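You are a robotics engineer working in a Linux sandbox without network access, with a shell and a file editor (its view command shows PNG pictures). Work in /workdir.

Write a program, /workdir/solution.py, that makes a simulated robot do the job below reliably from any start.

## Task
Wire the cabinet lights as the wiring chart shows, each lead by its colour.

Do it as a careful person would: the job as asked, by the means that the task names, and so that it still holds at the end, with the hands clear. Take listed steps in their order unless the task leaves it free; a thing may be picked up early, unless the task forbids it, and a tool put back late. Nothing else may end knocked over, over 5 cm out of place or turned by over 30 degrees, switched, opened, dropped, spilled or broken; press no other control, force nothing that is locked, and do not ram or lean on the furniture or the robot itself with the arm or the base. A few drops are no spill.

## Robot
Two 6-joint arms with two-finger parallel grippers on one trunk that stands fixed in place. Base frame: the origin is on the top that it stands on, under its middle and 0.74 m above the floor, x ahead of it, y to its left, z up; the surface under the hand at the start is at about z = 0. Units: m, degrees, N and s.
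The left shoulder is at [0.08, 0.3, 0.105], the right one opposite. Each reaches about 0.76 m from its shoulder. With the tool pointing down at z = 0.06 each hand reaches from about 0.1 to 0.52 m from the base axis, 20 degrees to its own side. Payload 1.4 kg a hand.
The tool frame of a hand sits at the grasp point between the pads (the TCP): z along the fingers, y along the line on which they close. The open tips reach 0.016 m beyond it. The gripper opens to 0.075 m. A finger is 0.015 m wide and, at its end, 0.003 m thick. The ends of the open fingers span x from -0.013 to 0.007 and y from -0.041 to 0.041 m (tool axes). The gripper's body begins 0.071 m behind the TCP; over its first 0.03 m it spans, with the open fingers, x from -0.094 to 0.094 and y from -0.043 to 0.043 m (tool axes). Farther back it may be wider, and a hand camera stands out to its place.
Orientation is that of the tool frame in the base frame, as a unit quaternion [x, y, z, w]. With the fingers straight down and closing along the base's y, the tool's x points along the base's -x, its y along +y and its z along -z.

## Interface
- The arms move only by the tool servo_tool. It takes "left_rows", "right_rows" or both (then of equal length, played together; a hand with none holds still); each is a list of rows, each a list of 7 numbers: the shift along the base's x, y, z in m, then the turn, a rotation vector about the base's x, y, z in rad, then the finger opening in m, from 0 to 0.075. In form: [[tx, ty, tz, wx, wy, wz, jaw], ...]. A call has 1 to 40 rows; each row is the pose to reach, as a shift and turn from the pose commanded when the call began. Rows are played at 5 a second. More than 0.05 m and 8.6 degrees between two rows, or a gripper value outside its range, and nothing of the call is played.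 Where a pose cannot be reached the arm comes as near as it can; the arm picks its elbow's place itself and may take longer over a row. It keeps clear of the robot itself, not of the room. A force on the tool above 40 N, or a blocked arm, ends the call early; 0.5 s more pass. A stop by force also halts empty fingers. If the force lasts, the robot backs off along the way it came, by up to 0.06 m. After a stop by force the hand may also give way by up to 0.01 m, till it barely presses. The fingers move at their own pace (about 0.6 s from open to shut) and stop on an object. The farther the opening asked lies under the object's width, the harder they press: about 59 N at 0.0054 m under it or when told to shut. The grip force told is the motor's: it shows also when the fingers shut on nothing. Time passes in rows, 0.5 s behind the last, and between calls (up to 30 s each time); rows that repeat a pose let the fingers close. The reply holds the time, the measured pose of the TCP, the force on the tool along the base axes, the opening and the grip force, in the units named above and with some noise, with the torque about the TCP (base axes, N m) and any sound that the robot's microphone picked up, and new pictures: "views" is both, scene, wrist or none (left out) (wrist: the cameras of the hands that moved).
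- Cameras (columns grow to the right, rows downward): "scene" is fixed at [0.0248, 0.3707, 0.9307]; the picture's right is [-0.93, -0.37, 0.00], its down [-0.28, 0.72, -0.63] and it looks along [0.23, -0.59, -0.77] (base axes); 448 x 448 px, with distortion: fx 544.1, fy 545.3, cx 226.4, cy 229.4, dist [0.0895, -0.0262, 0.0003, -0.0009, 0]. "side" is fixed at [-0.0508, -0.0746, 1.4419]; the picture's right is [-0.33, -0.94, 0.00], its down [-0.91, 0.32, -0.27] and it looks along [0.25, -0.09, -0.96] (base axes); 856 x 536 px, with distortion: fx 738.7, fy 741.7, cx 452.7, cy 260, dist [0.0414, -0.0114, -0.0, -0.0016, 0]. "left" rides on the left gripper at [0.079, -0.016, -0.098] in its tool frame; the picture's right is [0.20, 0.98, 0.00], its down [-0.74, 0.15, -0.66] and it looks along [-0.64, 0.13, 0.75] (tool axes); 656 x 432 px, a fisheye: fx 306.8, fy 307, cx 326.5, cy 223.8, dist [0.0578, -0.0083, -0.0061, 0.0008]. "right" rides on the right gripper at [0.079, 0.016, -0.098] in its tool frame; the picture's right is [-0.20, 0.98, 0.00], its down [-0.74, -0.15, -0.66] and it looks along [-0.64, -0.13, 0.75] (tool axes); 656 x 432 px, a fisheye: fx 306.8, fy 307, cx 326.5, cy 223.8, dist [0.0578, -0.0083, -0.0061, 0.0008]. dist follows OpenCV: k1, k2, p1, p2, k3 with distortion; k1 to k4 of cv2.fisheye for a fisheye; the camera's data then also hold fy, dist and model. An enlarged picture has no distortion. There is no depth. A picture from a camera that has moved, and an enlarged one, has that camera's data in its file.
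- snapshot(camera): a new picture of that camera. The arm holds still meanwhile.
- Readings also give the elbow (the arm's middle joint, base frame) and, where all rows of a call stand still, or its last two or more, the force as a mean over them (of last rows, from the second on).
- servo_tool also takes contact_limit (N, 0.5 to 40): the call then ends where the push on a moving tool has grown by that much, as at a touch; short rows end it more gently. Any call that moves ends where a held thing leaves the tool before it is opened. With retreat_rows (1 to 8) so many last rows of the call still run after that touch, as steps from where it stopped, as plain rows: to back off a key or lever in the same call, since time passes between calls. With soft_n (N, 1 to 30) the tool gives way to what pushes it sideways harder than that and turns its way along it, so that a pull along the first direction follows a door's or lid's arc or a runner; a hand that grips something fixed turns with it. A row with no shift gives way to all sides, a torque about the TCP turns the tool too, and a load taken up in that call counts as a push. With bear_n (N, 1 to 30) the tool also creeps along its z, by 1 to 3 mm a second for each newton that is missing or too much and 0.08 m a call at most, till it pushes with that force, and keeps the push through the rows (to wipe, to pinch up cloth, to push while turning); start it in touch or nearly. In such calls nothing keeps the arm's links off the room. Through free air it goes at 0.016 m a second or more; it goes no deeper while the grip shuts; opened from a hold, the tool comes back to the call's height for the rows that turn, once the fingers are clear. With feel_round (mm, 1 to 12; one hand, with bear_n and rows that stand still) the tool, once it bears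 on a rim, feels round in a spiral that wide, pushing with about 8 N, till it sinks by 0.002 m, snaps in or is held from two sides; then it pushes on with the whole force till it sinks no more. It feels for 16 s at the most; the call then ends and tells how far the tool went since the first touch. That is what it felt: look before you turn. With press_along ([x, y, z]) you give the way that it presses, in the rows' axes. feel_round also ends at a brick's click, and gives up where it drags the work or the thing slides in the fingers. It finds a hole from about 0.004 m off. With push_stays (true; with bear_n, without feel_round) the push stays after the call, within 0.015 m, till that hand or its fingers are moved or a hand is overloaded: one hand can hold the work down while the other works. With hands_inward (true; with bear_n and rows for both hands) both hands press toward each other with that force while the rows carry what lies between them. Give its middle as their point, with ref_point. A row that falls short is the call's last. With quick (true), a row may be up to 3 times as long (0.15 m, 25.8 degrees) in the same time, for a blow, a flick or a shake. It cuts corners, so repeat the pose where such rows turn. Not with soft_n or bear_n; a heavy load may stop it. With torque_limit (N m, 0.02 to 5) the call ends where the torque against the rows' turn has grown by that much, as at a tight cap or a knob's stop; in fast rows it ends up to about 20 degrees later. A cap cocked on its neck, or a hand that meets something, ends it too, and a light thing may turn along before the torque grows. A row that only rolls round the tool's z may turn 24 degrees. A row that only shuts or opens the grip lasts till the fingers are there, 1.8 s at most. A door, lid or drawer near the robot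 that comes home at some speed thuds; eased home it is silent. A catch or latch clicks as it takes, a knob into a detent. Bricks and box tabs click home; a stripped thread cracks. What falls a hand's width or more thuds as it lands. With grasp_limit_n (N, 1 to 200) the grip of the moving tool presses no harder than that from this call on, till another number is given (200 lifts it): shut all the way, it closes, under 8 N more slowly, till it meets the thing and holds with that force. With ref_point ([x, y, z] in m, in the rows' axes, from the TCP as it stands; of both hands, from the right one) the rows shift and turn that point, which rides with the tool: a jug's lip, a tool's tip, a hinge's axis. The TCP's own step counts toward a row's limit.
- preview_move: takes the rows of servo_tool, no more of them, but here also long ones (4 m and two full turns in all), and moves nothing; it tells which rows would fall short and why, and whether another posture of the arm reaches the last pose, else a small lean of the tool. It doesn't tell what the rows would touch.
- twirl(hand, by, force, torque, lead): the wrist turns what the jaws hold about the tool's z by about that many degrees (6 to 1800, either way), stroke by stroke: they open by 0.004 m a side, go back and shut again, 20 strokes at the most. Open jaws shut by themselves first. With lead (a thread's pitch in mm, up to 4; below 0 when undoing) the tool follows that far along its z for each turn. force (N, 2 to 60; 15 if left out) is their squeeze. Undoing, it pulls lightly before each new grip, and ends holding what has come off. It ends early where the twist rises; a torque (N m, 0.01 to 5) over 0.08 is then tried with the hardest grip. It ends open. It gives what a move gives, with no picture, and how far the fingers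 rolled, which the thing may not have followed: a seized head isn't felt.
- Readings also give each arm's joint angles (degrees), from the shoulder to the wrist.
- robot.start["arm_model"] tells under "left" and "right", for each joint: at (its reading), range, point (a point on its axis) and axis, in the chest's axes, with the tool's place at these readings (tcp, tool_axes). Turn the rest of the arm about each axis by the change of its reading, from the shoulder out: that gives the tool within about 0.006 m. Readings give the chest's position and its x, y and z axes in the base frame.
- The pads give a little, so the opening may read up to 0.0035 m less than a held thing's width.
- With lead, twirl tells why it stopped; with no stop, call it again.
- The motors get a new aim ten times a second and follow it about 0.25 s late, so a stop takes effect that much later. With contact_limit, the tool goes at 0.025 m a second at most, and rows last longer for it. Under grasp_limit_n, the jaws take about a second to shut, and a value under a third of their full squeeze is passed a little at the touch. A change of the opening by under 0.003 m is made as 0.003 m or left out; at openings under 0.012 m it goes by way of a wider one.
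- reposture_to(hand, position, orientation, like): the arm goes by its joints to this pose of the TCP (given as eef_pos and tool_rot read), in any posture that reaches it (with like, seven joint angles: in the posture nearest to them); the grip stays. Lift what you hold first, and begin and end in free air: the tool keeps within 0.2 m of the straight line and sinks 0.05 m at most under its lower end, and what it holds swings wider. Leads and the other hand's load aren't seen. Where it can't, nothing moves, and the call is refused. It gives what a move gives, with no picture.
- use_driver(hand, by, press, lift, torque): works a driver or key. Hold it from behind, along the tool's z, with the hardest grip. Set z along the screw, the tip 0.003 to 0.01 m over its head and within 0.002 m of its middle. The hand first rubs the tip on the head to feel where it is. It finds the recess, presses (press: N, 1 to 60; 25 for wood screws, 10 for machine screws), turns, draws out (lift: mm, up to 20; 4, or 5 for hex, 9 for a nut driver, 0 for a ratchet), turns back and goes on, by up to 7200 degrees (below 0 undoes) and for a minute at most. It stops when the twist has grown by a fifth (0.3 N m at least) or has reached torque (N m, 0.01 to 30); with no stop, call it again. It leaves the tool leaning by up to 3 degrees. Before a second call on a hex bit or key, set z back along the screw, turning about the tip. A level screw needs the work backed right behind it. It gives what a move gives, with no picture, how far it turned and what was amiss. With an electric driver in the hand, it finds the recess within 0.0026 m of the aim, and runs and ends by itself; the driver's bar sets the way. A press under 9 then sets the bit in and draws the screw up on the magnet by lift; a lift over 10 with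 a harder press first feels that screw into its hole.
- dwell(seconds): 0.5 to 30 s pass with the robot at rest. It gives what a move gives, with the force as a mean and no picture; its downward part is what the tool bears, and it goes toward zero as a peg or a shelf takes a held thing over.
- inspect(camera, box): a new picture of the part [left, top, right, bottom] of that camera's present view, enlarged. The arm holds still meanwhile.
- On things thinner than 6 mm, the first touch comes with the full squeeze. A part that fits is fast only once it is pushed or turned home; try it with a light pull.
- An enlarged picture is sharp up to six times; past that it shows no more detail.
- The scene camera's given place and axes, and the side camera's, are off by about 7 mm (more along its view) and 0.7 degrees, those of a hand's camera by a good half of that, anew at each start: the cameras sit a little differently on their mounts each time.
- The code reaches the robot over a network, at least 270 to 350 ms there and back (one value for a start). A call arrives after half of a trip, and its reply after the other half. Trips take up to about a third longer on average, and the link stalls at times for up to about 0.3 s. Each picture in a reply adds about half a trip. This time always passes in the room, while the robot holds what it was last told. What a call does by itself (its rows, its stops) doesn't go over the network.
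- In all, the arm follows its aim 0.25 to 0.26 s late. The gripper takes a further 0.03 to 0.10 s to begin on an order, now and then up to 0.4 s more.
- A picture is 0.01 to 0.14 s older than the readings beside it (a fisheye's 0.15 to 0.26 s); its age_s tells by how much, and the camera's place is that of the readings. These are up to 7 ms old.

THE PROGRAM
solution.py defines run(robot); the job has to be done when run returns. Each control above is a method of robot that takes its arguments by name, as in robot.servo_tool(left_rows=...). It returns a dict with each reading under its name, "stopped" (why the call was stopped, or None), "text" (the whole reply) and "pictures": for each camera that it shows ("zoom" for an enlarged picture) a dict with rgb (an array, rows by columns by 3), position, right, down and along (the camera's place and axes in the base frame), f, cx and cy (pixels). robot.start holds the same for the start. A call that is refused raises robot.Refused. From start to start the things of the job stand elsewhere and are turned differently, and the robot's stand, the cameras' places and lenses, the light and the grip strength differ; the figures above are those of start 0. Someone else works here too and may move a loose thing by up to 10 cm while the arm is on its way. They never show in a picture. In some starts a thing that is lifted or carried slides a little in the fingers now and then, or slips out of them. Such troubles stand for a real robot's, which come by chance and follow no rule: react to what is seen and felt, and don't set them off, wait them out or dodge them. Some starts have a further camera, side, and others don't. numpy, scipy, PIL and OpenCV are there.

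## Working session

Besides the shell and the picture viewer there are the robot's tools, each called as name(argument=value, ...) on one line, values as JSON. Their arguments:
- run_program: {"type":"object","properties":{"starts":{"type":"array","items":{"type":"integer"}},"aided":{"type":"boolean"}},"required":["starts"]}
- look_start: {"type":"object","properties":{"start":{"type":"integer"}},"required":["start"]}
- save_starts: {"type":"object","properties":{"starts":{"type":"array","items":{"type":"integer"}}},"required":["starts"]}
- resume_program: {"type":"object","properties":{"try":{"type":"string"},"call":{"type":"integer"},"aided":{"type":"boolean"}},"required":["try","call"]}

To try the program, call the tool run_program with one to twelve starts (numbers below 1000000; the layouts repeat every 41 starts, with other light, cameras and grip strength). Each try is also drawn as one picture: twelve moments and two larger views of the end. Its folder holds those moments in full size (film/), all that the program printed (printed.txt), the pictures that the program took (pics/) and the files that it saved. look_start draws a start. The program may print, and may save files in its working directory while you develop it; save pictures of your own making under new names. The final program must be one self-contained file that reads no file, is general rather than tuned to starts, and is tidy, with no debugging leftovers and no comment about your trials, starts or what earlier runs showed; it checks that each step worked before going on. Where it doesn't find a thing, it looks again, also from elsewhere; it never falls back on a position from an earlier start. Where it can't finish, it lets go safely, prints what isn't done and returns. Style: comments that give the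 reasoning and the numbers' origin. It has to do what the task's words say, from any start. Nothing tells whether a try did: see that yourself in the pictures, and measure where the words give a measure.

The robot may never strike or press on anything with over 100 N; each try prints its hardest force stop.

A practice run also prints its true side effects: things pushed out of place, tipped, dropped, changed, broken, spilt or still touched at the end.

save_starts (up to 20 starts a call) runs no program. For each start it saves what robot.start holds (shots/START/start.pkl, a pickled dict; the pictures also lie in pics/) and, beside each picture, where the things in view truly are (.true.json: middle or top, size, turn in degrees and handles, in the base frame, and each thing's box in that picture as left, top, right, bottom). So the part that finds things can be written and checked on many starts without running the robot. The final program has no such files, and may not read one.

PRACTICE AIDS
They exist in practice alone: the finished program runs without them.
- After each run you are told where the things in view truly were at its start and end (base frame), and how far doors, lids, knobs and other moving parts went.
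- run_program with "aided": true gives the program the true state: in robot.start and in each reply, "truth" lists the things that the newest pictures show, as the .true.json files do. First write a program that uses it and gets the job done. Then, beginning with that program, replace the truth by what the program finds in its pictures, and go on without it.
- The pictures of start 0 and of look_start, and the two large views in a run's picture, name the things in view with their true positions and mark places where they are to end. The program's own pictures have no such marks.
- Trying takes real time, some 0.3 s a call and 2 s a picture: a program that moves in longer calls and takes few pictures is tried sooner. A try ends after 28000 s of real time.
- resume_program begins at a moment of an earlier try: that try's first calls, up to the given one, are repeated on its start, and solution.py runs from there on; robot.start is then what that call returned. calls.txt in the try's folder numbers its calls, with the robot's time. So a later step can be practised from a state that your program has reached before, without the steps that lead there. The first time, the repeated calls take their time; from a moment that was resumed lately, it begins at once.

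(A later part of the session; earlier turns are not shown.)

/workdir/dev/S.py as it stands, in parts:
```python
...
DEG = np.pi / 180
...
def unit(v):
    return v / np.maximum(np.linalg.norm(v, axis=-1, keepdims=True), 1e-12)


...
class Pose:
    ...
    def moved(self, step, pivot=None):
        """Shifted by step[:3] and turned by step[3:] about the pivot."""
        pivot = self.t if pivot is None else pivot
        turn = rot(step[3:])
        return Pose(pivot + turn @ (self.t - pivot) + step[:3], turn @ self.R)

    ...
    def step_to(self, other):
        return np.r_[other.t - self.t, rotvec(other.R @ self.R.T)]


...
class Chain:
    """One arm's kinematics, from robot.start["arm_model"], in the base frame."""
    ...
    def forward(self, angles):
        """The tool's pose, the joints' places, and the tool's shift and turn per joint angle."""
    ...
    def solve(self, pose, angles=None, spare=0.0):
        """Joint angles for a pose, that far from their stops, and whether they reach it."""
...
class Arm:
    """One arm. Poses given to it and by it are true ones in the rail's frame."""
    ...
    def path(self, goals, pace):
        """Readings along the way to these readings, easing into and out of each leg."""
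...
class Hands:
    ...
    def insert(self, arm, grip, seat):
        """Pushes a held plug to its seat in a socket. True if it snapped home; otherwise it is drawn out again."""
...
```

```bash
cd /workdir; sed -n 1,75p parts/p2a*.py; sed -n 1,75p parts/p1*.py
```

```text
# ---------------------------------------------------------------------------
# The arms, and where they truly are
# ---------------------------------------------------------------------------

class Chain:
    """One arm's kinematics, from robot.start["arm_model"], in the base frame."""

    JOINTS = [0, 1, 3, 4, 5, 6]  # the third of the seven listed joints is fixed

    def __init__(self, start, hand):
        model = start["arm_model"][hand]
        chest = Pose(start["chest position"], np.array(start["chest axes"]).T)
        self.rest = np.array(model["at"])[self.JOINTS] * DEG
        self.low, self.high = np.array(model["range"])[self.JOINTS].T * DEG
        self.points = chest(np.array(model["point"])[self.JOINTS])
        self.axes = unit(np.array(model["axis"])[self.JOINTS] @ chest.R.T)
        self.tool = chest @ Pose(model["tcp"], Rotation.from_matrix(np.array(model["tool_axes"]).T).as_matrix())

    def forward(self, angles):
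        """The tool's pose, the joints' places, and the tool's shift and turn per joint angle."""
        link, points, axes = Pose(np.zeros(3), np.eye(3)), [], []
        for point, axis, turn in zip(self.points, self.axes, angles - self.rest):
            points.append(link(point))
            axes.append(link.R @ axis)
            R = rot(axis * turn)
            link = link @ Pose(point - R @ point, R)
        tool, points, axes = link @ self.tool, np.array(points), np.array(axes)
        return tool, points, np.r_[np.cross(axes, tool.t - points).T, axes.T]

    def solve(self, pose, angles=None, spare=0.0):
        """Joint angles for a pose, that far from their stops, and whether they reach it."""
        angles = self.rest if angles is None else angles
        weight = np.array([1, 1, 1, 0.2, 0.2, 0.2])  # a radian counts as a hand's length
        for _ in range(40):
            tool, _, jacobian = self.forward(angles)
            miss, jacobian = weight * tool.step_to(pose), weight[:, None] * jacobian
            if np.linalg.norm(miss) < 0.3 * MM:
                return angles, True
            step = np.linalg.solve(jacobian.T @ jacobian + 1e-4 * np.eye(6), jacobian.T @ miss)
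            angles = np.clip(angles + step * min(1, 0.4 / np.abs(step).max()), self.low + spare, self.high - spare)
        return angles, False

    def weight_torques(self, tool, points, jacobian):
        """Rough gravity torques; the links are taken as about a kilogram each."""
        middles = (points[1] + points[2]) / 2, (points[2] + points[3]) / 2, (points[5] + tool.t) / 2
        torques = np.zeros(6)
        for last, middle in zip((2, 3, 6), middles):
            torques[:last] += dot(jacobian[3:, :last].T, np.cross(middle - points[:last], -11 * Z))
        return torques


class Calibration:
    """A Kalman filter that turns motor readings into true poses in the rail's frame.

    Its state is the rail's place (x, y, turn) and, for each arm, six joint offsets, six
    joint sags per N m, and the shift and turn of the camera on its mount.
    """

    SPREAD = np.r_[[2 * DEG] * 6, [0.1 * DEG] * 3, [0.8 * DEG] * 3, [3.5 * MM] * 3, [0.4 * DEG] * 3]
    # What no such model foretells, the play of the joints: the scatter of its residuals on the rail.
    PLAY = np.array([0.7 * MM] * 3 + [0.3 * DEG] * 3)

    def __init__(self, start):
        self.chains = {hand: Chain(start, hand) for hand in HANDS}
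        self.part = {hand: slice(3 + 18 * i, 21 + 18 * i) for i, hand in enumerate(HANDS)}
        self.mounts = {hand: read_pose(start, hand).inverse() @ Picture(start["pictures"][hand]).pose
                       for hand in HANDS}
        self.begin(np.zeros(3))

    def begin(self, place):
        """Starts afresh, with the rail about at this x, y and turn."""
        self.state = np.r_[place, np.zeros(36)]
        self.spread = np.diag(np.r_[20 * MM, 20 * MM, 3 * DEG, self.SPREAD, self.SPREAD] ** 2)


# ---------------------------------------------------------------------------
# Poses and cameras
# ---------------------------------------------------------------------------

def rot(vector):
    return cv2.Rodrigues(np.asarray(vector, float))[0]


def rotvec(matrix):
    return Rotation.from_matrix(matrix).as_rotvec()


def unit(v):
    return v / np.maximum(np.linalg.norm(v, axis=-1, keepdims=True), 1e-12)


def dot(a, b):
    return (a * b).sum(-1)


def wrap(angle):
    return (angle + np.pi) % (2 * np.pi) - np.pi


def filled(corners, count):
    """So many points on the line from each of these corners to each other one."""
    share = np.linspace(0, 1, count)[:, None, None, None]
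    return (corners[:, None] * share + corners[None] * (1 - share)).reshape(-1, 3)


class Pose:
    """A place t and axes R (as columns)."""

    def __init__(self, t, R):
        self.t, self.R = np.asarray(t, float), np.asarray(R, float)

    def __matmul__(self, other):
        return Pose(self.t + self.R @ other.t, self.R @ other.R)

    def __call__(self, points):
        return np.asarray(points, float) @ self.R.T + self.t

    def inverse(self):
        return Pose(-self.R.T @ self.t, self.R.T)

    def moved(self, step, pivot=None):
        """Shifted by step[:3] and turned by step[3:] about the pivot."""
        pivot = self.t if pivot is None else pivot
        turn = rot(step[3:])
        return Pose(pivot + turn @ (self.t - pivot) + step[:3], turn @ self.R)

    def shifted(self, shift):
        return Pose(self.t + shift, self.R)

    def step_to(self, other):
        return np.r_[other.t - self.t, rotvec(other.R @ self.R.T)]


def tool_axes(heading, lean):
    """Fingers down, leaning forward by lean, with the hand's camera looking along heading."""
    return rot(Z * heading) @ rot(-Y * lean) @ np.diag([-1.0, 1.0, -1.0])


def heading_of(pose):
    """Where a hand or a plug faces: at right angles to its y axis."""
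    return np.arctan2(-pose.R[0, 1], pose.R[1, 1])


class Picture:
    """A picture with its lens. pose starts as the camera's read place in the base frame."""

    def __init__(self, data):
        self.rgb = data["rgb"]
        axes = np.array([data["right"], data["down"], data["along"]], float).T
```

```bash
cd /workdir; cat > dev/t56.py <<'E'
import sys,pickle,re,numpy as np
sys.path.insert(0,'dev'); from S import *
np.set_printoptions(suppress=True,precision=2,linewidth=200)
d='runs/'+sys.argv[1]
f=open(d+'/log.pkl','rb'); R=[]
while True:
    try: n,k,o=pickle.load(f)
    except Exception: break
    o.pop('pictures',None) if n!='start' else None
    R.append((n,k,o))
start=R[0][2]
for l in open(d+'/out.txt'):
    if l.startswith('  push'):
        w=l.split(); n=int(w[1]); F=float(w[2]); k=R[n][1]; h='left' if 'left_rows' in k else 'right'; o=R[n][2]
        ch=Chain(start,h); a=np.array(o[h+'_joint angles'])[Chain.JOINTS]*DEG
        tool,_,J=ch.forward(a); ax=unit(tool.R[:,2]*[1,1,0]); push=F*ax
        load=J.T@np.r_[push,np.cross(tool.R@np.array([0,0,0.012])+0.02*ax,push)]
        b=load/Arm.STIFFNESS
        lin=tool.moved(J@b); a2,_=ch.solve(lin,a+b)
        tq=(a2-a)*Arm.STIFFNESS; W=np.linalg.solve(J.T,tq)
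        print(n,h,F,w[3],'beyond',b/DEG,'2nd order',ch.forward(a+b)[0].step_to(lin)[:3]*1000,'force',W[:3],'read',np.array(o[h+'_wrist_force']))
E
python dev/t56.py 027_start21 | head -30
```

```text
120 left 5.0 0.0 beyond [-0.25 -0.07 -0.32 -3.03  2.72 -0.06] 2nd order [ 0.16 -0.15 -0.6 ] force [ 4.73  0.39 -1.05] read [-7.1  2.3 -3.6]
121 left 11.0 0.0 beyond [-0.57 -0.16 -0.69 -6.64  6.07 -0.17] 2nd order [ 0.88 -0.74 -2.85] force [ 9.87  1.32 -5.  ] read [-5.  -4.7  0.5]
123 left 16.0 0.0 beyond [-0.83 -0.24 -1.   -9.64  8.75 -0.27] 2nd order [ 2.14 -1.63 -5.87] force [15.14  1.6  -9.93] read [-18.4   0.    2.7]
155 left 5.0 0.0 beyond [-0.12 -0.08 -0.37 -3.48  1.37 -0.04] 2nd order [ 0.12 -0.07 -0.61] force [ 4.66  0.11 -1.2 ] read [-6.3  0.4 -6.7]
156 left 11.0 0.0 beyond [-0.26 -0.19 -0.82 -7.64  3.09 -0.11] 2nd order [ 0.71 -0.35 -2.94] force [ 9.99  0.32 -5.55] read [-12.    0.    0.6]
158 left 16.0 0.0 beyond [ -0.39  -0.27  -1.19 -11.12   4.53  -0.17] 2nd order [ 1.62 -0.77 -6.18] force [ 13.92   0.67 -11.5 ] read [-15.5  -1.2   2.5]
159 left 20.0 0.0 beyond [ -0.5   -0.34  -1.49 -13.87   5.72  -0.25] 2nd order [ 2.81 -1.27 -9.53] force [ 18.67   0.59 -17.14] read [-18.7  -1.6   9.7]
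195 left 5.0 0.0 beyond [ 0.09 -0.09 -0.39 -3.53 -1.05 -0.09] 2nd order [ 0.13  0.06 -0.61] force [ 4.86  0.28 -1.17] read [-6.4  1.3 -1.8]
196 left 11.0 0.0 beyond [ 0.21 -0.19 -0.85 -7.75 -2.47 -0.17] 2nd order [ 0.72  0.33 -2.95] force [10.81  0.6  -5.44] read [-12.8   0.1   3. ]
198 left 16.0 0.0 beyond [  0.34  -0.28  -1.22 -11.2   -3.87  -0.15] 2nd order [ 1.73  0.76 -6.13] force [ 16.67   0.87 -10.88] read [-18.9  -0.1   6.8]
245 left 5.0 0.0 beyond [ 0.03 -0.09 -0.4  -3.61 -0.35  0.12] 2nd order [ 0.12  0.01 -0.62] force [ 4.72 -0.52 -1.24] read [-1.6 -0.1 -2.7]
246 left 11.0 0.0 beyond [ 0.06 -0.19 -0.87 -7.92 -0.8   0.28] 2nd order [ 0.7   0.03 -2.96] force [10.33 -1.2  -5.73] read [-12.8  -0.3  -1.3]
248 left 16.0 0.0 beyond [  0.09  -0.28  -1.26 -11.55  -1.14   0.4 ] 2nd order [ 1.56  0.05 -6.25] force [ 14.79  -1.77 -11.84] read [-17.   -0.3   3.2]
249 left 20.0 0.0 beyond [  0.12  -0.36  -1.57 -14.41  -1.47   0.52] 2nd order [ 2.71  0.08 -9.67] force [ 20.3   -2.3  -17.62] read [-21.4  -1.3  11.6]
304 right 5.0 0.0 beyond [-0.42 -0.06 -0.2  -2.52  3.69 -0.01] 2nd order [ 0.14  0.22 -0.61] force [ 3.7  -1.49 -1.31] read [-1.3  5.6  4.2]
305 right 11.0 0.0 beyond [-0.93 -0.13 -0.44 -5.57  8.05 -0.02] 2nd order [ 0.82  1.13 -2.9 ] force [ 4.89 -6.85 -6.27] read [-14.6  -2.   -0.5]
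307 right 16.0 0.0 beyond [-1.36 -0.19 -0.64 -8.09 11.68 -0.07] 2nd order [ 2.03  2.47 -6.  ] force [  4.02 -13.54 -12.73] read [-20.9  -1.8   2. ]
342 right 5.0 0.0 beyond [-0.31 -0.07 -0.28 -2.84  3.09 -0.02] 2nd order [ 0.17  0.19 -0.59] force [ 4.85 -0.17 -0.89] read [-6.6 -2.8 -1.9]
343 right 11.0 0.0 beyond [-0.7  -0.15 -0.61 -6.19  6.89 -0.11] 2nd order [ 0.93  0.94 -2.81] force [10.28 -0.94 -4.31] read [-11.7   1.6   0.7]
345 right 16.0 0.0 beyond [-1.03 -0.22 -0.88 -9.01  9.94 -0.19] 2nd order [ 2.23  2.07 -5.77] force [15.68 -1.   -8.58] read [-18.8  -1.8   2.3]
374 right 5.0 0.0 beyond [ 0.05 -0.09 -0.39 -3.6  -0.64  0.06] 2nd order [ 0.12 -0.02 -0.62] force [ 4.69  0.38 -1.25] read [-7.   1.6 -1.9]
375 right 11.0 0.0 beyond [ 0.12 -0.2  -0.87 -7.9  -1.43  0.14] 2nd order [ 0.67 -0.11 -2.99] force [10.08  0.87 -5.81] read [-9.2  0.5 -1.2]
377 right 16.0 0.0 beyond [  0.18  -0.29  -1.25 -11.51  -2.16   0.22] 2nd order [ 1.51 -0.24 -6.3 ] force [ 14.15   1.38 -11.96] read [-17.2   1.4   1.6]
378 right 20.0 0.0 beyond [  0.23  -0.37  -1.57 -14.37  -2.75   0.29] 2nd order [ 2.61 -0.4  -9.77] force [ 18.82   1.74 -17.84] read [-17.6   1.3  12.4]
410 right 5.0 0.0 beyond [-0.14 -0.09 -0.37 -3.44  1.57  0.02] 2nd order [ 0.13  0.08 -0.62] force [ 4.78  0.05 -1.15] read [-6.7 -1.   0.4]
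411 right 11.0 0.0 beyond [-0.31 -0.19 -0.82 -7.55  3.54 -0.  ] 2nd order [ 0.71  0.43 -2.95] force [10.18 -0.02 -5.39] read [-13.3  -0.4   2.1]
413 right 16.0 0.0 beyond [ -0.47  -0.28  -1.18 -10.93   5.25  -0.06] 2nd order [ 1.73  0.97 -6.14] force [ 15.47   0.09 -10.81] read [-19.1  -1.2   6.8]
```

```bash
cd /workdir; grep -nE "plug in|held|relax|SETBACK|mouth|load|check" runs/027_start22/out.txt | sed -n 1,60p | cut -c1-170; grep -h relax runs/02[67]*/out.txt | grep False | cut -c1-90
```

```text
14:plug in 57 white [ -74.1 -272.6] DIMMER OUT right 22.0 0.028 False
23:  held 70 0.93 [1.2 0.3 0.9] [1.2 0.1 0.2] [-0.  -1.7  0.6]
31:  mouth 80 [ 1.3 -0.4  0.4]
34:  load 83 [8.3 0.6 1.1] [-4.4  2.9 -0.6]
42:  relax 91 False [-4.8  3.4  3.5] T(-13 -8 2.5; -92 87)
43:  held 93 0.83 [-1.1 -0.1 -0.7] [-1.1 -0.1  0.1] [-0.   2.  -0.1]
49:  mouth 101 [ 1.7  0.6 -0.9]
52:  load 104 [ 3.3 -5.6 -2. ] [-3.8  2.6 -0.5]
53:  relax 105 False [-7.4 -0.7 -2.8] T(-14 -12 -4.5; -92 88)
54:  held 107 0.81 [-0.4 -0.  -0. ] [-0.4  0.   0.1] [-0.   0.4 -0.2]
59:  mouth 114 [ 1.8  0.1 -0.3]
62:  load 117 [ 6.3  0.6 -0.4] [-4.   3.6 -0.5]
70:  relax 125 False [4.9 3.2 2.3] T(-0 -8 -0.5; -92 92)
71:  held 127 0.94 [-0.2 -0.  -0.4] [-0.2 -0.   0.2] [0.  1.6 0. ]
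75:  mouth 133 [ 0.   0.  -0.1]
78:  load 136 [ 6.1 -0.4  0.9] [-3.7  3.7  0.1]
86:  relax 144 False [5.1 3.6 1.8] T(1 -8 -0.5; -92 92)
87:  held 146 0.94 [-0.2  0.  -0.8] [-0.1 -0.   0.2] [0.  2.5 0.1]
95:  mouth 156 [2.7 0.3 0.8]
98:  load 159 [6.4 1.9 1. ] [-3.8  3.2  0.2]
106:  relax 167 False [5.8 4.1 2.1] T(2 -8 -0.5; -92 92)
107:SETBACK 167 Setback: the white plug does not go in.
112:plug in 185 white [-124.7 -218.8] DIMMER OUT left 22.0 0.028 False
120:  held 197 0.81 [-2.5 -0.4 -0.1] [-2.5 -0.1  0.4] [-0.   1.2 -0.6]
122:SETBACK 199 Setback: the left arm did not get there.
141:plug in 262 white [-26.1   4. ] LONG BAR IN left 22.0 0.028 False
148:  held 273 0.93 [ 0.1 -0.2 -0.2] [ 0.1 -0.1  0. ] [ 0.   0.5 -0.1]
152:  mouth 279 [ 1.1 -0.   0.7]
155:  load 282 [5.5 0.1 0.7] [-3.7 -2.9 -0.5]
158:  relax 284 True [10.4 -0.   0.7] T(6 -5 0.5; -89 90)
159:  check 291 LONG BAR IN 0.83 [ 0.4 -0.1  0.5] [-0.   0.1  0.6] T(6 -5 0.5; -89 90)
164:SETBACK 332 Setback: no loose white plug is to be seen.
169:SETBACK 373 Setback: no loose white plug is to be seen.
174:SETBACK 414 Setback: no loose white plug is to be seen.
179:SETBACK 455 Setback: no loose white plug is to be seen.
184:SETBACK 496 Setback: no loose white plug is to be seen.
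188:plug in 505 red [-108.  -111.9] SHORT BAR IN right 22.0 0.028 False
196:  held 517 0.9 [ 1.6 -0.1  0.7] [ 1.6 -0.1  0.3] [ 0.  -0.8 -0. ]
201:  mouth 524 [ 1.1 -0.2 -0.5]
204:  load 527 [ 6.7  0.3 -0.3] [-1.7  0.8 -1. ]
208:  relax 530 True [13.5 -1.4 -0.6] T(3 -6 0.5; -90 91)
209:  check 536 SHORT BAR IN 0.88 [ 1.1  0.8 -0.4] [-0.  -0.8 -0. ] T(3 -6 0.5; -90 91)
213:plug in 548 red [-217.   -76.9] LONG BAR LINK right 22.0 0.028 False
222:  held 560 0.83 [ 1.2 -0.1  1. ] [ 1.2 -0.2  0.3] [ 0.  -1.6  0.2]
227:  mouth 567 [ 2.  -0.  -0.3]
230:  load 570 [ 7.4 -0.6 -0.7] [-2.1  2.3 -0.8]
234:  relax 573 True [13.5 -0.3 -0.1] T(4 -6 0.5; -91 89)
235:  check 579 LONG BAR LINK 0.81 [ 1.4  0.2 -0.3] [-0.   0.1 -0.8] T(4 -6 0.5; -91 89)
247:plug in 602 white [-33.4  -3.4] DIMMER OUT left 22.0 0.028 False
256:  held 615 0.83 [ 1.5  0.3 -2.3] [1.6 0.4 0.1] [ 0.   5.9 -0.1]
259:  mouth 620 [ 1.1  0.  -0.8]
262:  load 623 [ 8.2  1.3 -0.3] [-3.5 -1.9 -1.2]
265:  relax 625 True [14.1 -0.1 -0.4] T(4 -6 1.5; -88 87)
266:  check 631 DIMMER OUT 0.66 [ 1.3 -0.5  0.5] [0.  0.5 1.5] T(4 -6 1.5; -88 87)
286:plug in 674 black [-109.6  234.7] DIMMER IN left 22.0 0.028 True
293:  held 685 0.99 [1.4 0.1 0.8] [1.4 0.2 0.5] [ 0.  -0.8 -0.3]
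298:  mouth 692 [ 2.1 -0.8  0.4]
301:  load 695 [7.2 0.4 0.6] [-2.7 -1.7 -0.6]
305:  relax 698 True [12.5  0.6 -0.3] T(6 -5 0.5; -89 90)
306:  check 704 DIMMER IN 0.65 [ 2.3  0.1 -0.5] [-0.  -1.5  1.3] T(6 -5 0.5; -89 90)
  relax 80 False [6.7 2.2 1.6] T(-13 9 -0.5; -91 92)
  relax 136 False [-3.4  0.1  1.1] T(-22 10 0.5; -91 98)
  relax 155 False [6.9 0.  0.5] T(-9 10 -1.5; -90 96)
  relax 266 False [-6.5 -0.6 -1.6] T(-10 -1 -4.5; -91 89)
  relax 82 False [-6.   0.3 -0.8] T(-25 -3 -0.5; -91 97)
  relax 77 False [-4.8  0.9  0.3] T(-22 7 0.5; -91 96)
  relax 260 False [-10.8  -1.1  -0.4] T(-31 -4 -0.5; -89 95)
  relax 280 False [-6.4 -0.8 -0.7] T(-26 -4 -0.5; -90 100)
  relax 458 False [ 7.6 -2.5  1.4] T(-10 -6 0.5; -87 91)
  relax 83 False [-9.  -1.  -0.3] T(-31 7 -0.5; -90 91)
  relax 103 False [-5.8  0.9 -1. ] T(-26 8 -0.5; -89 97)
  relax 241 False [-1.6  3.5  1.3] T(-32 9 3.5; -93 96)
  relax 91 False [-4.8  3.4  3.5] T(-13 -8 2.5; -92 87)
  relax 105 False [-7.4 -0.7 -2.8] T(-14 -12 -4.5; -92 88)
  relax 125 False [4.9 3.2 2.3] T(-0 -8 -0.5; -92 92)
  relax 144 False [5.1 3.6 1.8] T(1 -8 -0.5; -92 92)
  relax 167 False [5.8 4.1 2.1] T(2 -8 -0.5; -92 92)
  relax 253 False [-6.4  1.6 -1.7] T(-19 9 -3.5; -89 109)
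  relax 141 False [6.1 2.7 0.7] T(1 11 -1.5; -90 96)
  relax 162 False [-3.7  1.9 -1.8] T(-11 11 0.5; -90 98)
  relax 77 False [-9.5  0.5 -2.3] T(-24 -4 -0.5; -92 95)
  relax 132 False [-8.5  2.8 -0.1] T(-26 -0 0.5; -89 96)
  relax 285 False [-9.4 -0.  -0.9] T(-22 -2 -1.5; -89 92)
  relax 306 False [-11.2  -0.5  -1. ] T(-24 -2 -0.5; -87 102)
  relax 601 False [-10.2   0.9   0.2] T(-31 10 -1.5; -90 96)
  relax 620 False [-7.7  1.3 -1. ] T(-27 12 -0.5; -88 100)
  relax 669 False [ 8.1 -0.1  2.9] T(-11 11 1.5; -90 89)
```

```bash
cd /workdir; sed -n 96,140p runs/027_start22/out.txt | cut -c1-190; sed -n 236,285p runs/027_start22/out.txt | cut -c1-170
```

```text
  push 157 5 0.0 [ 6.1 -1.   1.6] [-0.1 -0.4 -0.1] T(-4 -8 0.5; -91 89)
  push 158 11 0.0 [10.5 -2.7  1.2] [-0.7 -0.4 -0.3] T(-1 -9 0.5; -91 89)
  load 159 [6.4 1.9 1. ] [-3.8  3.2  0.2]
  push 160 16 0.0 [15.1 -4.4  0.8] [-0.9 -0.9 -0.1] T(2 -9 0.5; -91 89)
  push 161 20 0.0 [17.1 -5.9  0.8] [-1.6 -0.4 -0.1] T(2 -9 1.5; -90 89)
  push 162 23 0.0 [17.9 -7.2 -0.1] [-2.3 -0.   0. ] T(1 -9 1.5; -90 88)
  push 163 20 3.0 [17.6 -6.3  1.4] [-2.   0.1  0.2] T(1 -9 1.5; -90 88)
  push 164 23 6.0 [18.2 -7.   1.9] [-2.4  0.2 -0. ] T(1 -9 1.5; -90 88)
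  push 165 20 -3.0 [17.1 -6.6 -0.1] [-2.   0.1  0.2] T(1 -9 1.5; -90 88)
  push 166 23 -6.0 [18.  -7.3 -0.9] [-2.  -0.1  0.1] T(1 -9 1.5; -90 88)
  relax 167 False [5.8 4.1 2.1] T(2 -8 -0.5; -92 92)
SETBACK 167 Setback: the white plug does not go in.
  missed 168 [-36.5  -1.7 -14.6] [-0.6  9.1  2.8] 16.0639347608237
  costs [('black', 2, False), ('grey', 2, False), ('red', 2, False), ('white', 0, False)]
plugs 181 white [(1.0, -125.0, -219.0, -66)]
  clutter [0.0, 0.0]
plug in 185 white [-124.7 -218.8] DIMMER OUT left 22.0 0.028 False
  hover 187 0.58 [0.5 0.5 0.1] -1.0
  low 189 0.62 [0.4 0.5 0.8] [-2.5 -1.   0.2]
  glide 190 [ 3.   0.6 -5.4]
  glide 191 [-1.7  2.9 -3.5]
  glide 192 [0.6 0.1 0.2]
  shut 0.0114
  squeezed 0.011
  held 197 0.81 [-2.5 -0.4 -0.1] [-2.5 -0.1  0.4] [-0.   1.2 -0.6]
  missed 198 [15.9  2.1  1.4] [ 0.8 -3.9  0.3] 8.609297300012352
SETBACK 199 Setback: the left arm did not get there.
  costs [('black', 2, False), ('grey', 2, False), ('red', 1, False), ('white', 0, False)]
plugs 217 white [(0.97, -45.0, 38.0, 21)]
aside 221 red white [-159.8  -35.6] hold 2 0.028 right -0.0 to 0 [-187.  -20.] -0.0 False
  pinch 223 1.0 [1.]
  glide 224 [ 1.3  0.2 -3.5]
  glide 225 [ 0.9  0.6 -0.3]
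  shut 0.0119
  costs [('black', 2, False), ('grey', 2, False), ('red', 0, True), ('white', 0, False)]
plugs 240 white [(0.91, -50.0, 30.0, 18)]
  clutter [0.13, 0.11]
aside 241 white None [-49.9  29.7] hold 4 0.028 left -0.0 to 0 [-38.2   5.2] 25.0 True
  pinch 243 1.0 [1.]
  glide 244 [ 1.4  0.3 -4.7]
  glide 245 [-0.9  1.1  0.8]
  shut 0.0117
  costs [('black', 2, False), ('grey', 2, False), ('red', 0, False), ('white', 0, False)]
plugs 259 white [(1.0, -26.0, 4.0, 24), (0.59, -9.0, 18.0, -12)]
  clutter [0.0, 0.0]
  costs [('black', 2, False), ('grey', 2, False), ('white', 0, False)]
plugs 586 white [(0.72, -4.0, 40.0, -3)]
  clutter [0.19, 0.24]
aside 587 white None [-4.4 40. ] hold 12 0.028 left -0.0 to 0 [-37.   -6.4] -0.0 True
  pinch 589 1.0 [1.]
  glide 590 [ 2.6 -0.4 -3.5]
  glide 591 [0.1 0.9 0.3]
  shut 0.0015
  costs [('black', 2, False), ('grey', 2, False), ('white', 0, False)]
plugs 599 white [(1.0, -33.0, -3.0, -6)]
  clutter [0.0, 0.0]
plug in 602 white [-33.4  -3.4] DIMMER OUT left 22.0 0.028 False
  hover 604 0.63 [-2.3 -0.1 -0.1] -3.2
  low 606 0.5 [-0.3 -0.3 -0.1] [ 0.1  0.7 -1.8]
  glide 607 [-1.8  1.8 -8.2]
  glide 608 [ 0.9 -1.9  1.4]
  glide 609 [-0.  -0.4  1.7]
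  glide end 610 [0.2 0.  1.6]
  shut 0.0114
  squeezed 0.011
  held 615 0.83 [ 1.5  0.3 -2.3] [1.6 0.4 0.1] [ 0.   5.9 -0.1]
  glide 618 [9.7 1.4 0.7]
  glide 619 [ 0.4 -0.4 -0. ]
  mouth 620 [ 1.1  0.  -0.8]
  push 621 5 0.0 [7.  2.  1.9] [ 0.4 -1.3  0.5] T(-4 -5 3.5; -88 88)
  push 622 11 0.0 [11.6  3.2  0.5] [ 0.9 -0.9  0.9] T(-2 -6 1.5; -88 87)
  load 623 [ 8.2  1.3 -0.3] [-3.5 -1.9 -1.2]
  text 624 heard: snap
  push 624 16 0.0 [19.2  4.   0.2] [ 1.2 -1.2  1.1] T(4 -6 1.5; -88 87)
  relax 625 True [14.1 -0.1 -0.4] T(4 -6 1.5; -88 87)
  check 631 DIMMER OUT 0.66 [ 1.3 -0.5  0.5] [0.  0.5 1.5] T(4 -6 1.5; -88 87)
  costs [('black', 2, False), ('grey', 2, False)]
plugs 634 black [(1.0, -110.0, 235.0, -9), (0.98, -96.0, 334.0, -9)]
aside 641 grey black [-89.3 205.1] hold 2 0.028 left -0.0 to 0 [-37.  225.1] -0.0 False
  pinch 643 1.0 [1.]
  glide 644 [ 1.9  0.5 -4.8]
  glide 645 [-1.   0.6 -2.1]
  glide 646 [-0.4  0.2  0.1]
  shut 0.0114
  costs [('black', 1, False), ('grey', 2, False)]
plugs 654 black [(1.0, -94.0, 334.0, -9), (0.99, -110.0, 235.0, -9)]
aside 658 grey black [-54.7 103. ] hold 2 0.028 left -0.0 to 0 [-187.  163.] -0.0 False
  pinch 660 1.0 [1.]
  glide 661 [ 1.5  0.5 -4.7]
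  glide 662 [ 1.2  0.6 -1.7]
  glide 663 [-0.   0.  -0.5]
  shut 0.0117
  costs [('black', 0, False), ('grey', 2, False)]
plugs 671 black [(1.0, -110.0, 235.0, -9), (0.96, -96.0, 334.0, -9)]
  clutter [0.05, 0.06]
```

```bash
cd /workdir; cat > dev/t57.py <<'E'
import re,glob,sys
for f in sorted(sum((glob.glob(f'runs/{b}_start*/out.txt') for b in sys.argv[1:]),[])):
    s=''
    for l in open(f):
        w=l.split()
        if l.startswith('aside'): 
            to=re.findall(r'\[(.*?)\]',l)[1].split()
            s+=f" a{w[2][0]}{'' if w[3]!='None' else '*'}{'B' if float(to[0])<-170 else 'F'}"
        if l.startswith('draw'): s+=f" d{w[2][0]}"
        if l.startswith('plug in'): s+=f" {w[3][0].upper()}"
        if l.startswith('SETBACK'): s+='!'
        if l.startswith('press again'): s+=' P'
    print(f.split('/')[1][-11:],s)
E
python dev/t57.py 024 025 026 027
```

```text
024_start9 
025_start15  agF B B G ag*F dg G arF W W R R
025_start18  abB G dg dg G arF! arF! arF B B awB R R W W
025_start3  abB G arF G arB W dr W R R ab*B B B
025_start34  agB B B G dg G arB W W R R
025_start4  abB G G B B awF R R W dw dw! dw!!!!! aw*F W! W! aw*F aw*F aw*F aw*F aw*F aw*F W!
025_start9  abB!! ag*F ag*F G! arF W W R!! R R! dg! dg agF B!! ab*F agF B!!! ag*F
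026_start10  abB G G B B awB R R W W
026_start11  abB abF G G B B arF W W R R
026_start13  arB W W agF agB B B G G R R
026_start17  awF ar*F! R! R R W aw*F W agF agF B B ag*F G G
026_start19  awB R R agB dw W W! W agF agF ab*F B B!!!!!!!!!!!!!
026_start2  abB G! G G ab*F B B arF W W R R
026_start4  abB G G B B awB R dw R dw W W
026_start8  arF W W R R agF agB agB B B G G
027_start19  agB B B G dg G awB R! dw R R W W
027_start20  awF R ar*F R abB G! G G B B W W
027_start21  agB db B B G dg G arF W W R R
027_start22  arB W! W! arB aw*F W!!!!! R R aw*F W agF agB B B G
027_start23  abB G G B B arF W! W W R R
027_start24  G G B! arB W W R R B B
027_start26  abB G G B B awB R dw dw R aw*B W W
027_start27  abB G! G G B B arB W W R ar*F R
027_start28  arB arB W W agF agF db agB db agB ab*F db B db db db B G G R! R! R R
```

```bash
cd /workdir; for f in runs/02[4-7]*/out.txt; do echo -n "$(dirname $f | cut -c6-) "; grep -m1 "costs" $f; echo; done | grep costs | sed 's/[(),]//g; s/False/-/g; s/True/U/g' ; python - <<'E'
import json,glob
for s in (2,28,19):
    f=glob.glob(f'shots/{s}/pics/*scene*.true.json')+glob.glob(f'shots/{s}/pics/*side*.true.json')
    print(f[-1:])
E
```

```text
025_start15   costs ['black' 2 - 'grey' 2 U 'red' 2 - 'white' 2 -]
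025_start18   costs ['black' 2 - 'grey' 1 - 'red' 2 - 'white' 3 -]
025_start3   costs ['black' 2 - 'grey' 1 - 'red' 2 - 'white' 2 -]
025_start34   costs ['black' 2 - 'grey' 2 - 'red' 2 - 'white' 2 -]
025_start4   costs ['black' 2 - 'grey' 1 - 'red' 1 - 'white' 2 -]
025_start9   costs ['black' 2 U 'grey' 1 - 'red' 2 - 'white' 1 -]
026_start10   costs ['black' 2 - 'grey' 1 - 'red' 1 - 'white' 1 U]
026_start11   costs ['black' 2 - 'grey' 1 - 'red' 2 - 'white' 2 -]
026_start13   costs ['black' 2 - 'grey' 2 - 'red' 2 - 'white' 1 -]
026_start17   costs ['black' 2 - 'grey' 2 - 'red' 1 - 'white' 1 -]
026_start19   costs ['black' 2 - 'grey' 2 - 'red' 1 - 'white' 2 -]
026_start2   costs ['black' 2 - 'grey' 1 - 'red' 2 U 'white' 2 -]
026_start4   costs ['black' 2 - 'grey' 1 - 'red' 1 - 'white' 2 -]
026_start8   costs ['black' 2 - 'grey' 2 - 'red' 2 - 'white' 1 -]
027_start19   costs ['black' 2 - 'grey' 2 - 'red' 1 U 'white' 2 -]
027_start20   costs ['black' 2 - 'grey' 1 U 'red' 1 - 'white' 2 -]
027_start21   costs ['black' 2 - 'grey' 0 U 'red' 2 - 'white' 2 -]
027_start22   costs ['black' 2 - 'grey' 2 - 'red' 2 - 'white' 1 -]
027_start23   costs ['black' 2 - 'grey' 1 - 'red' 2 - 'white' 2 -]
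027_start24   costs ['black' 2 - 'grey' 0 - 'red' 2 U 'white' 2 -]
027_start26   costs ['black' 2 - 'grey' 1 - 'red' 1 U 'white' 2 -]
027_start27   costs ['black' 2 - 'grey' 1 - 'red' 2 - 'white' 1 -]
027_start28   costs ['black' 3 - 'grey' 2 U 'red' 1 U 'white' 2 -]
['shots/2/pics/000_side.true.json']
['shots/28/pics/000_side.true.json']
['shots/19/pics/000_side.true.json']
```

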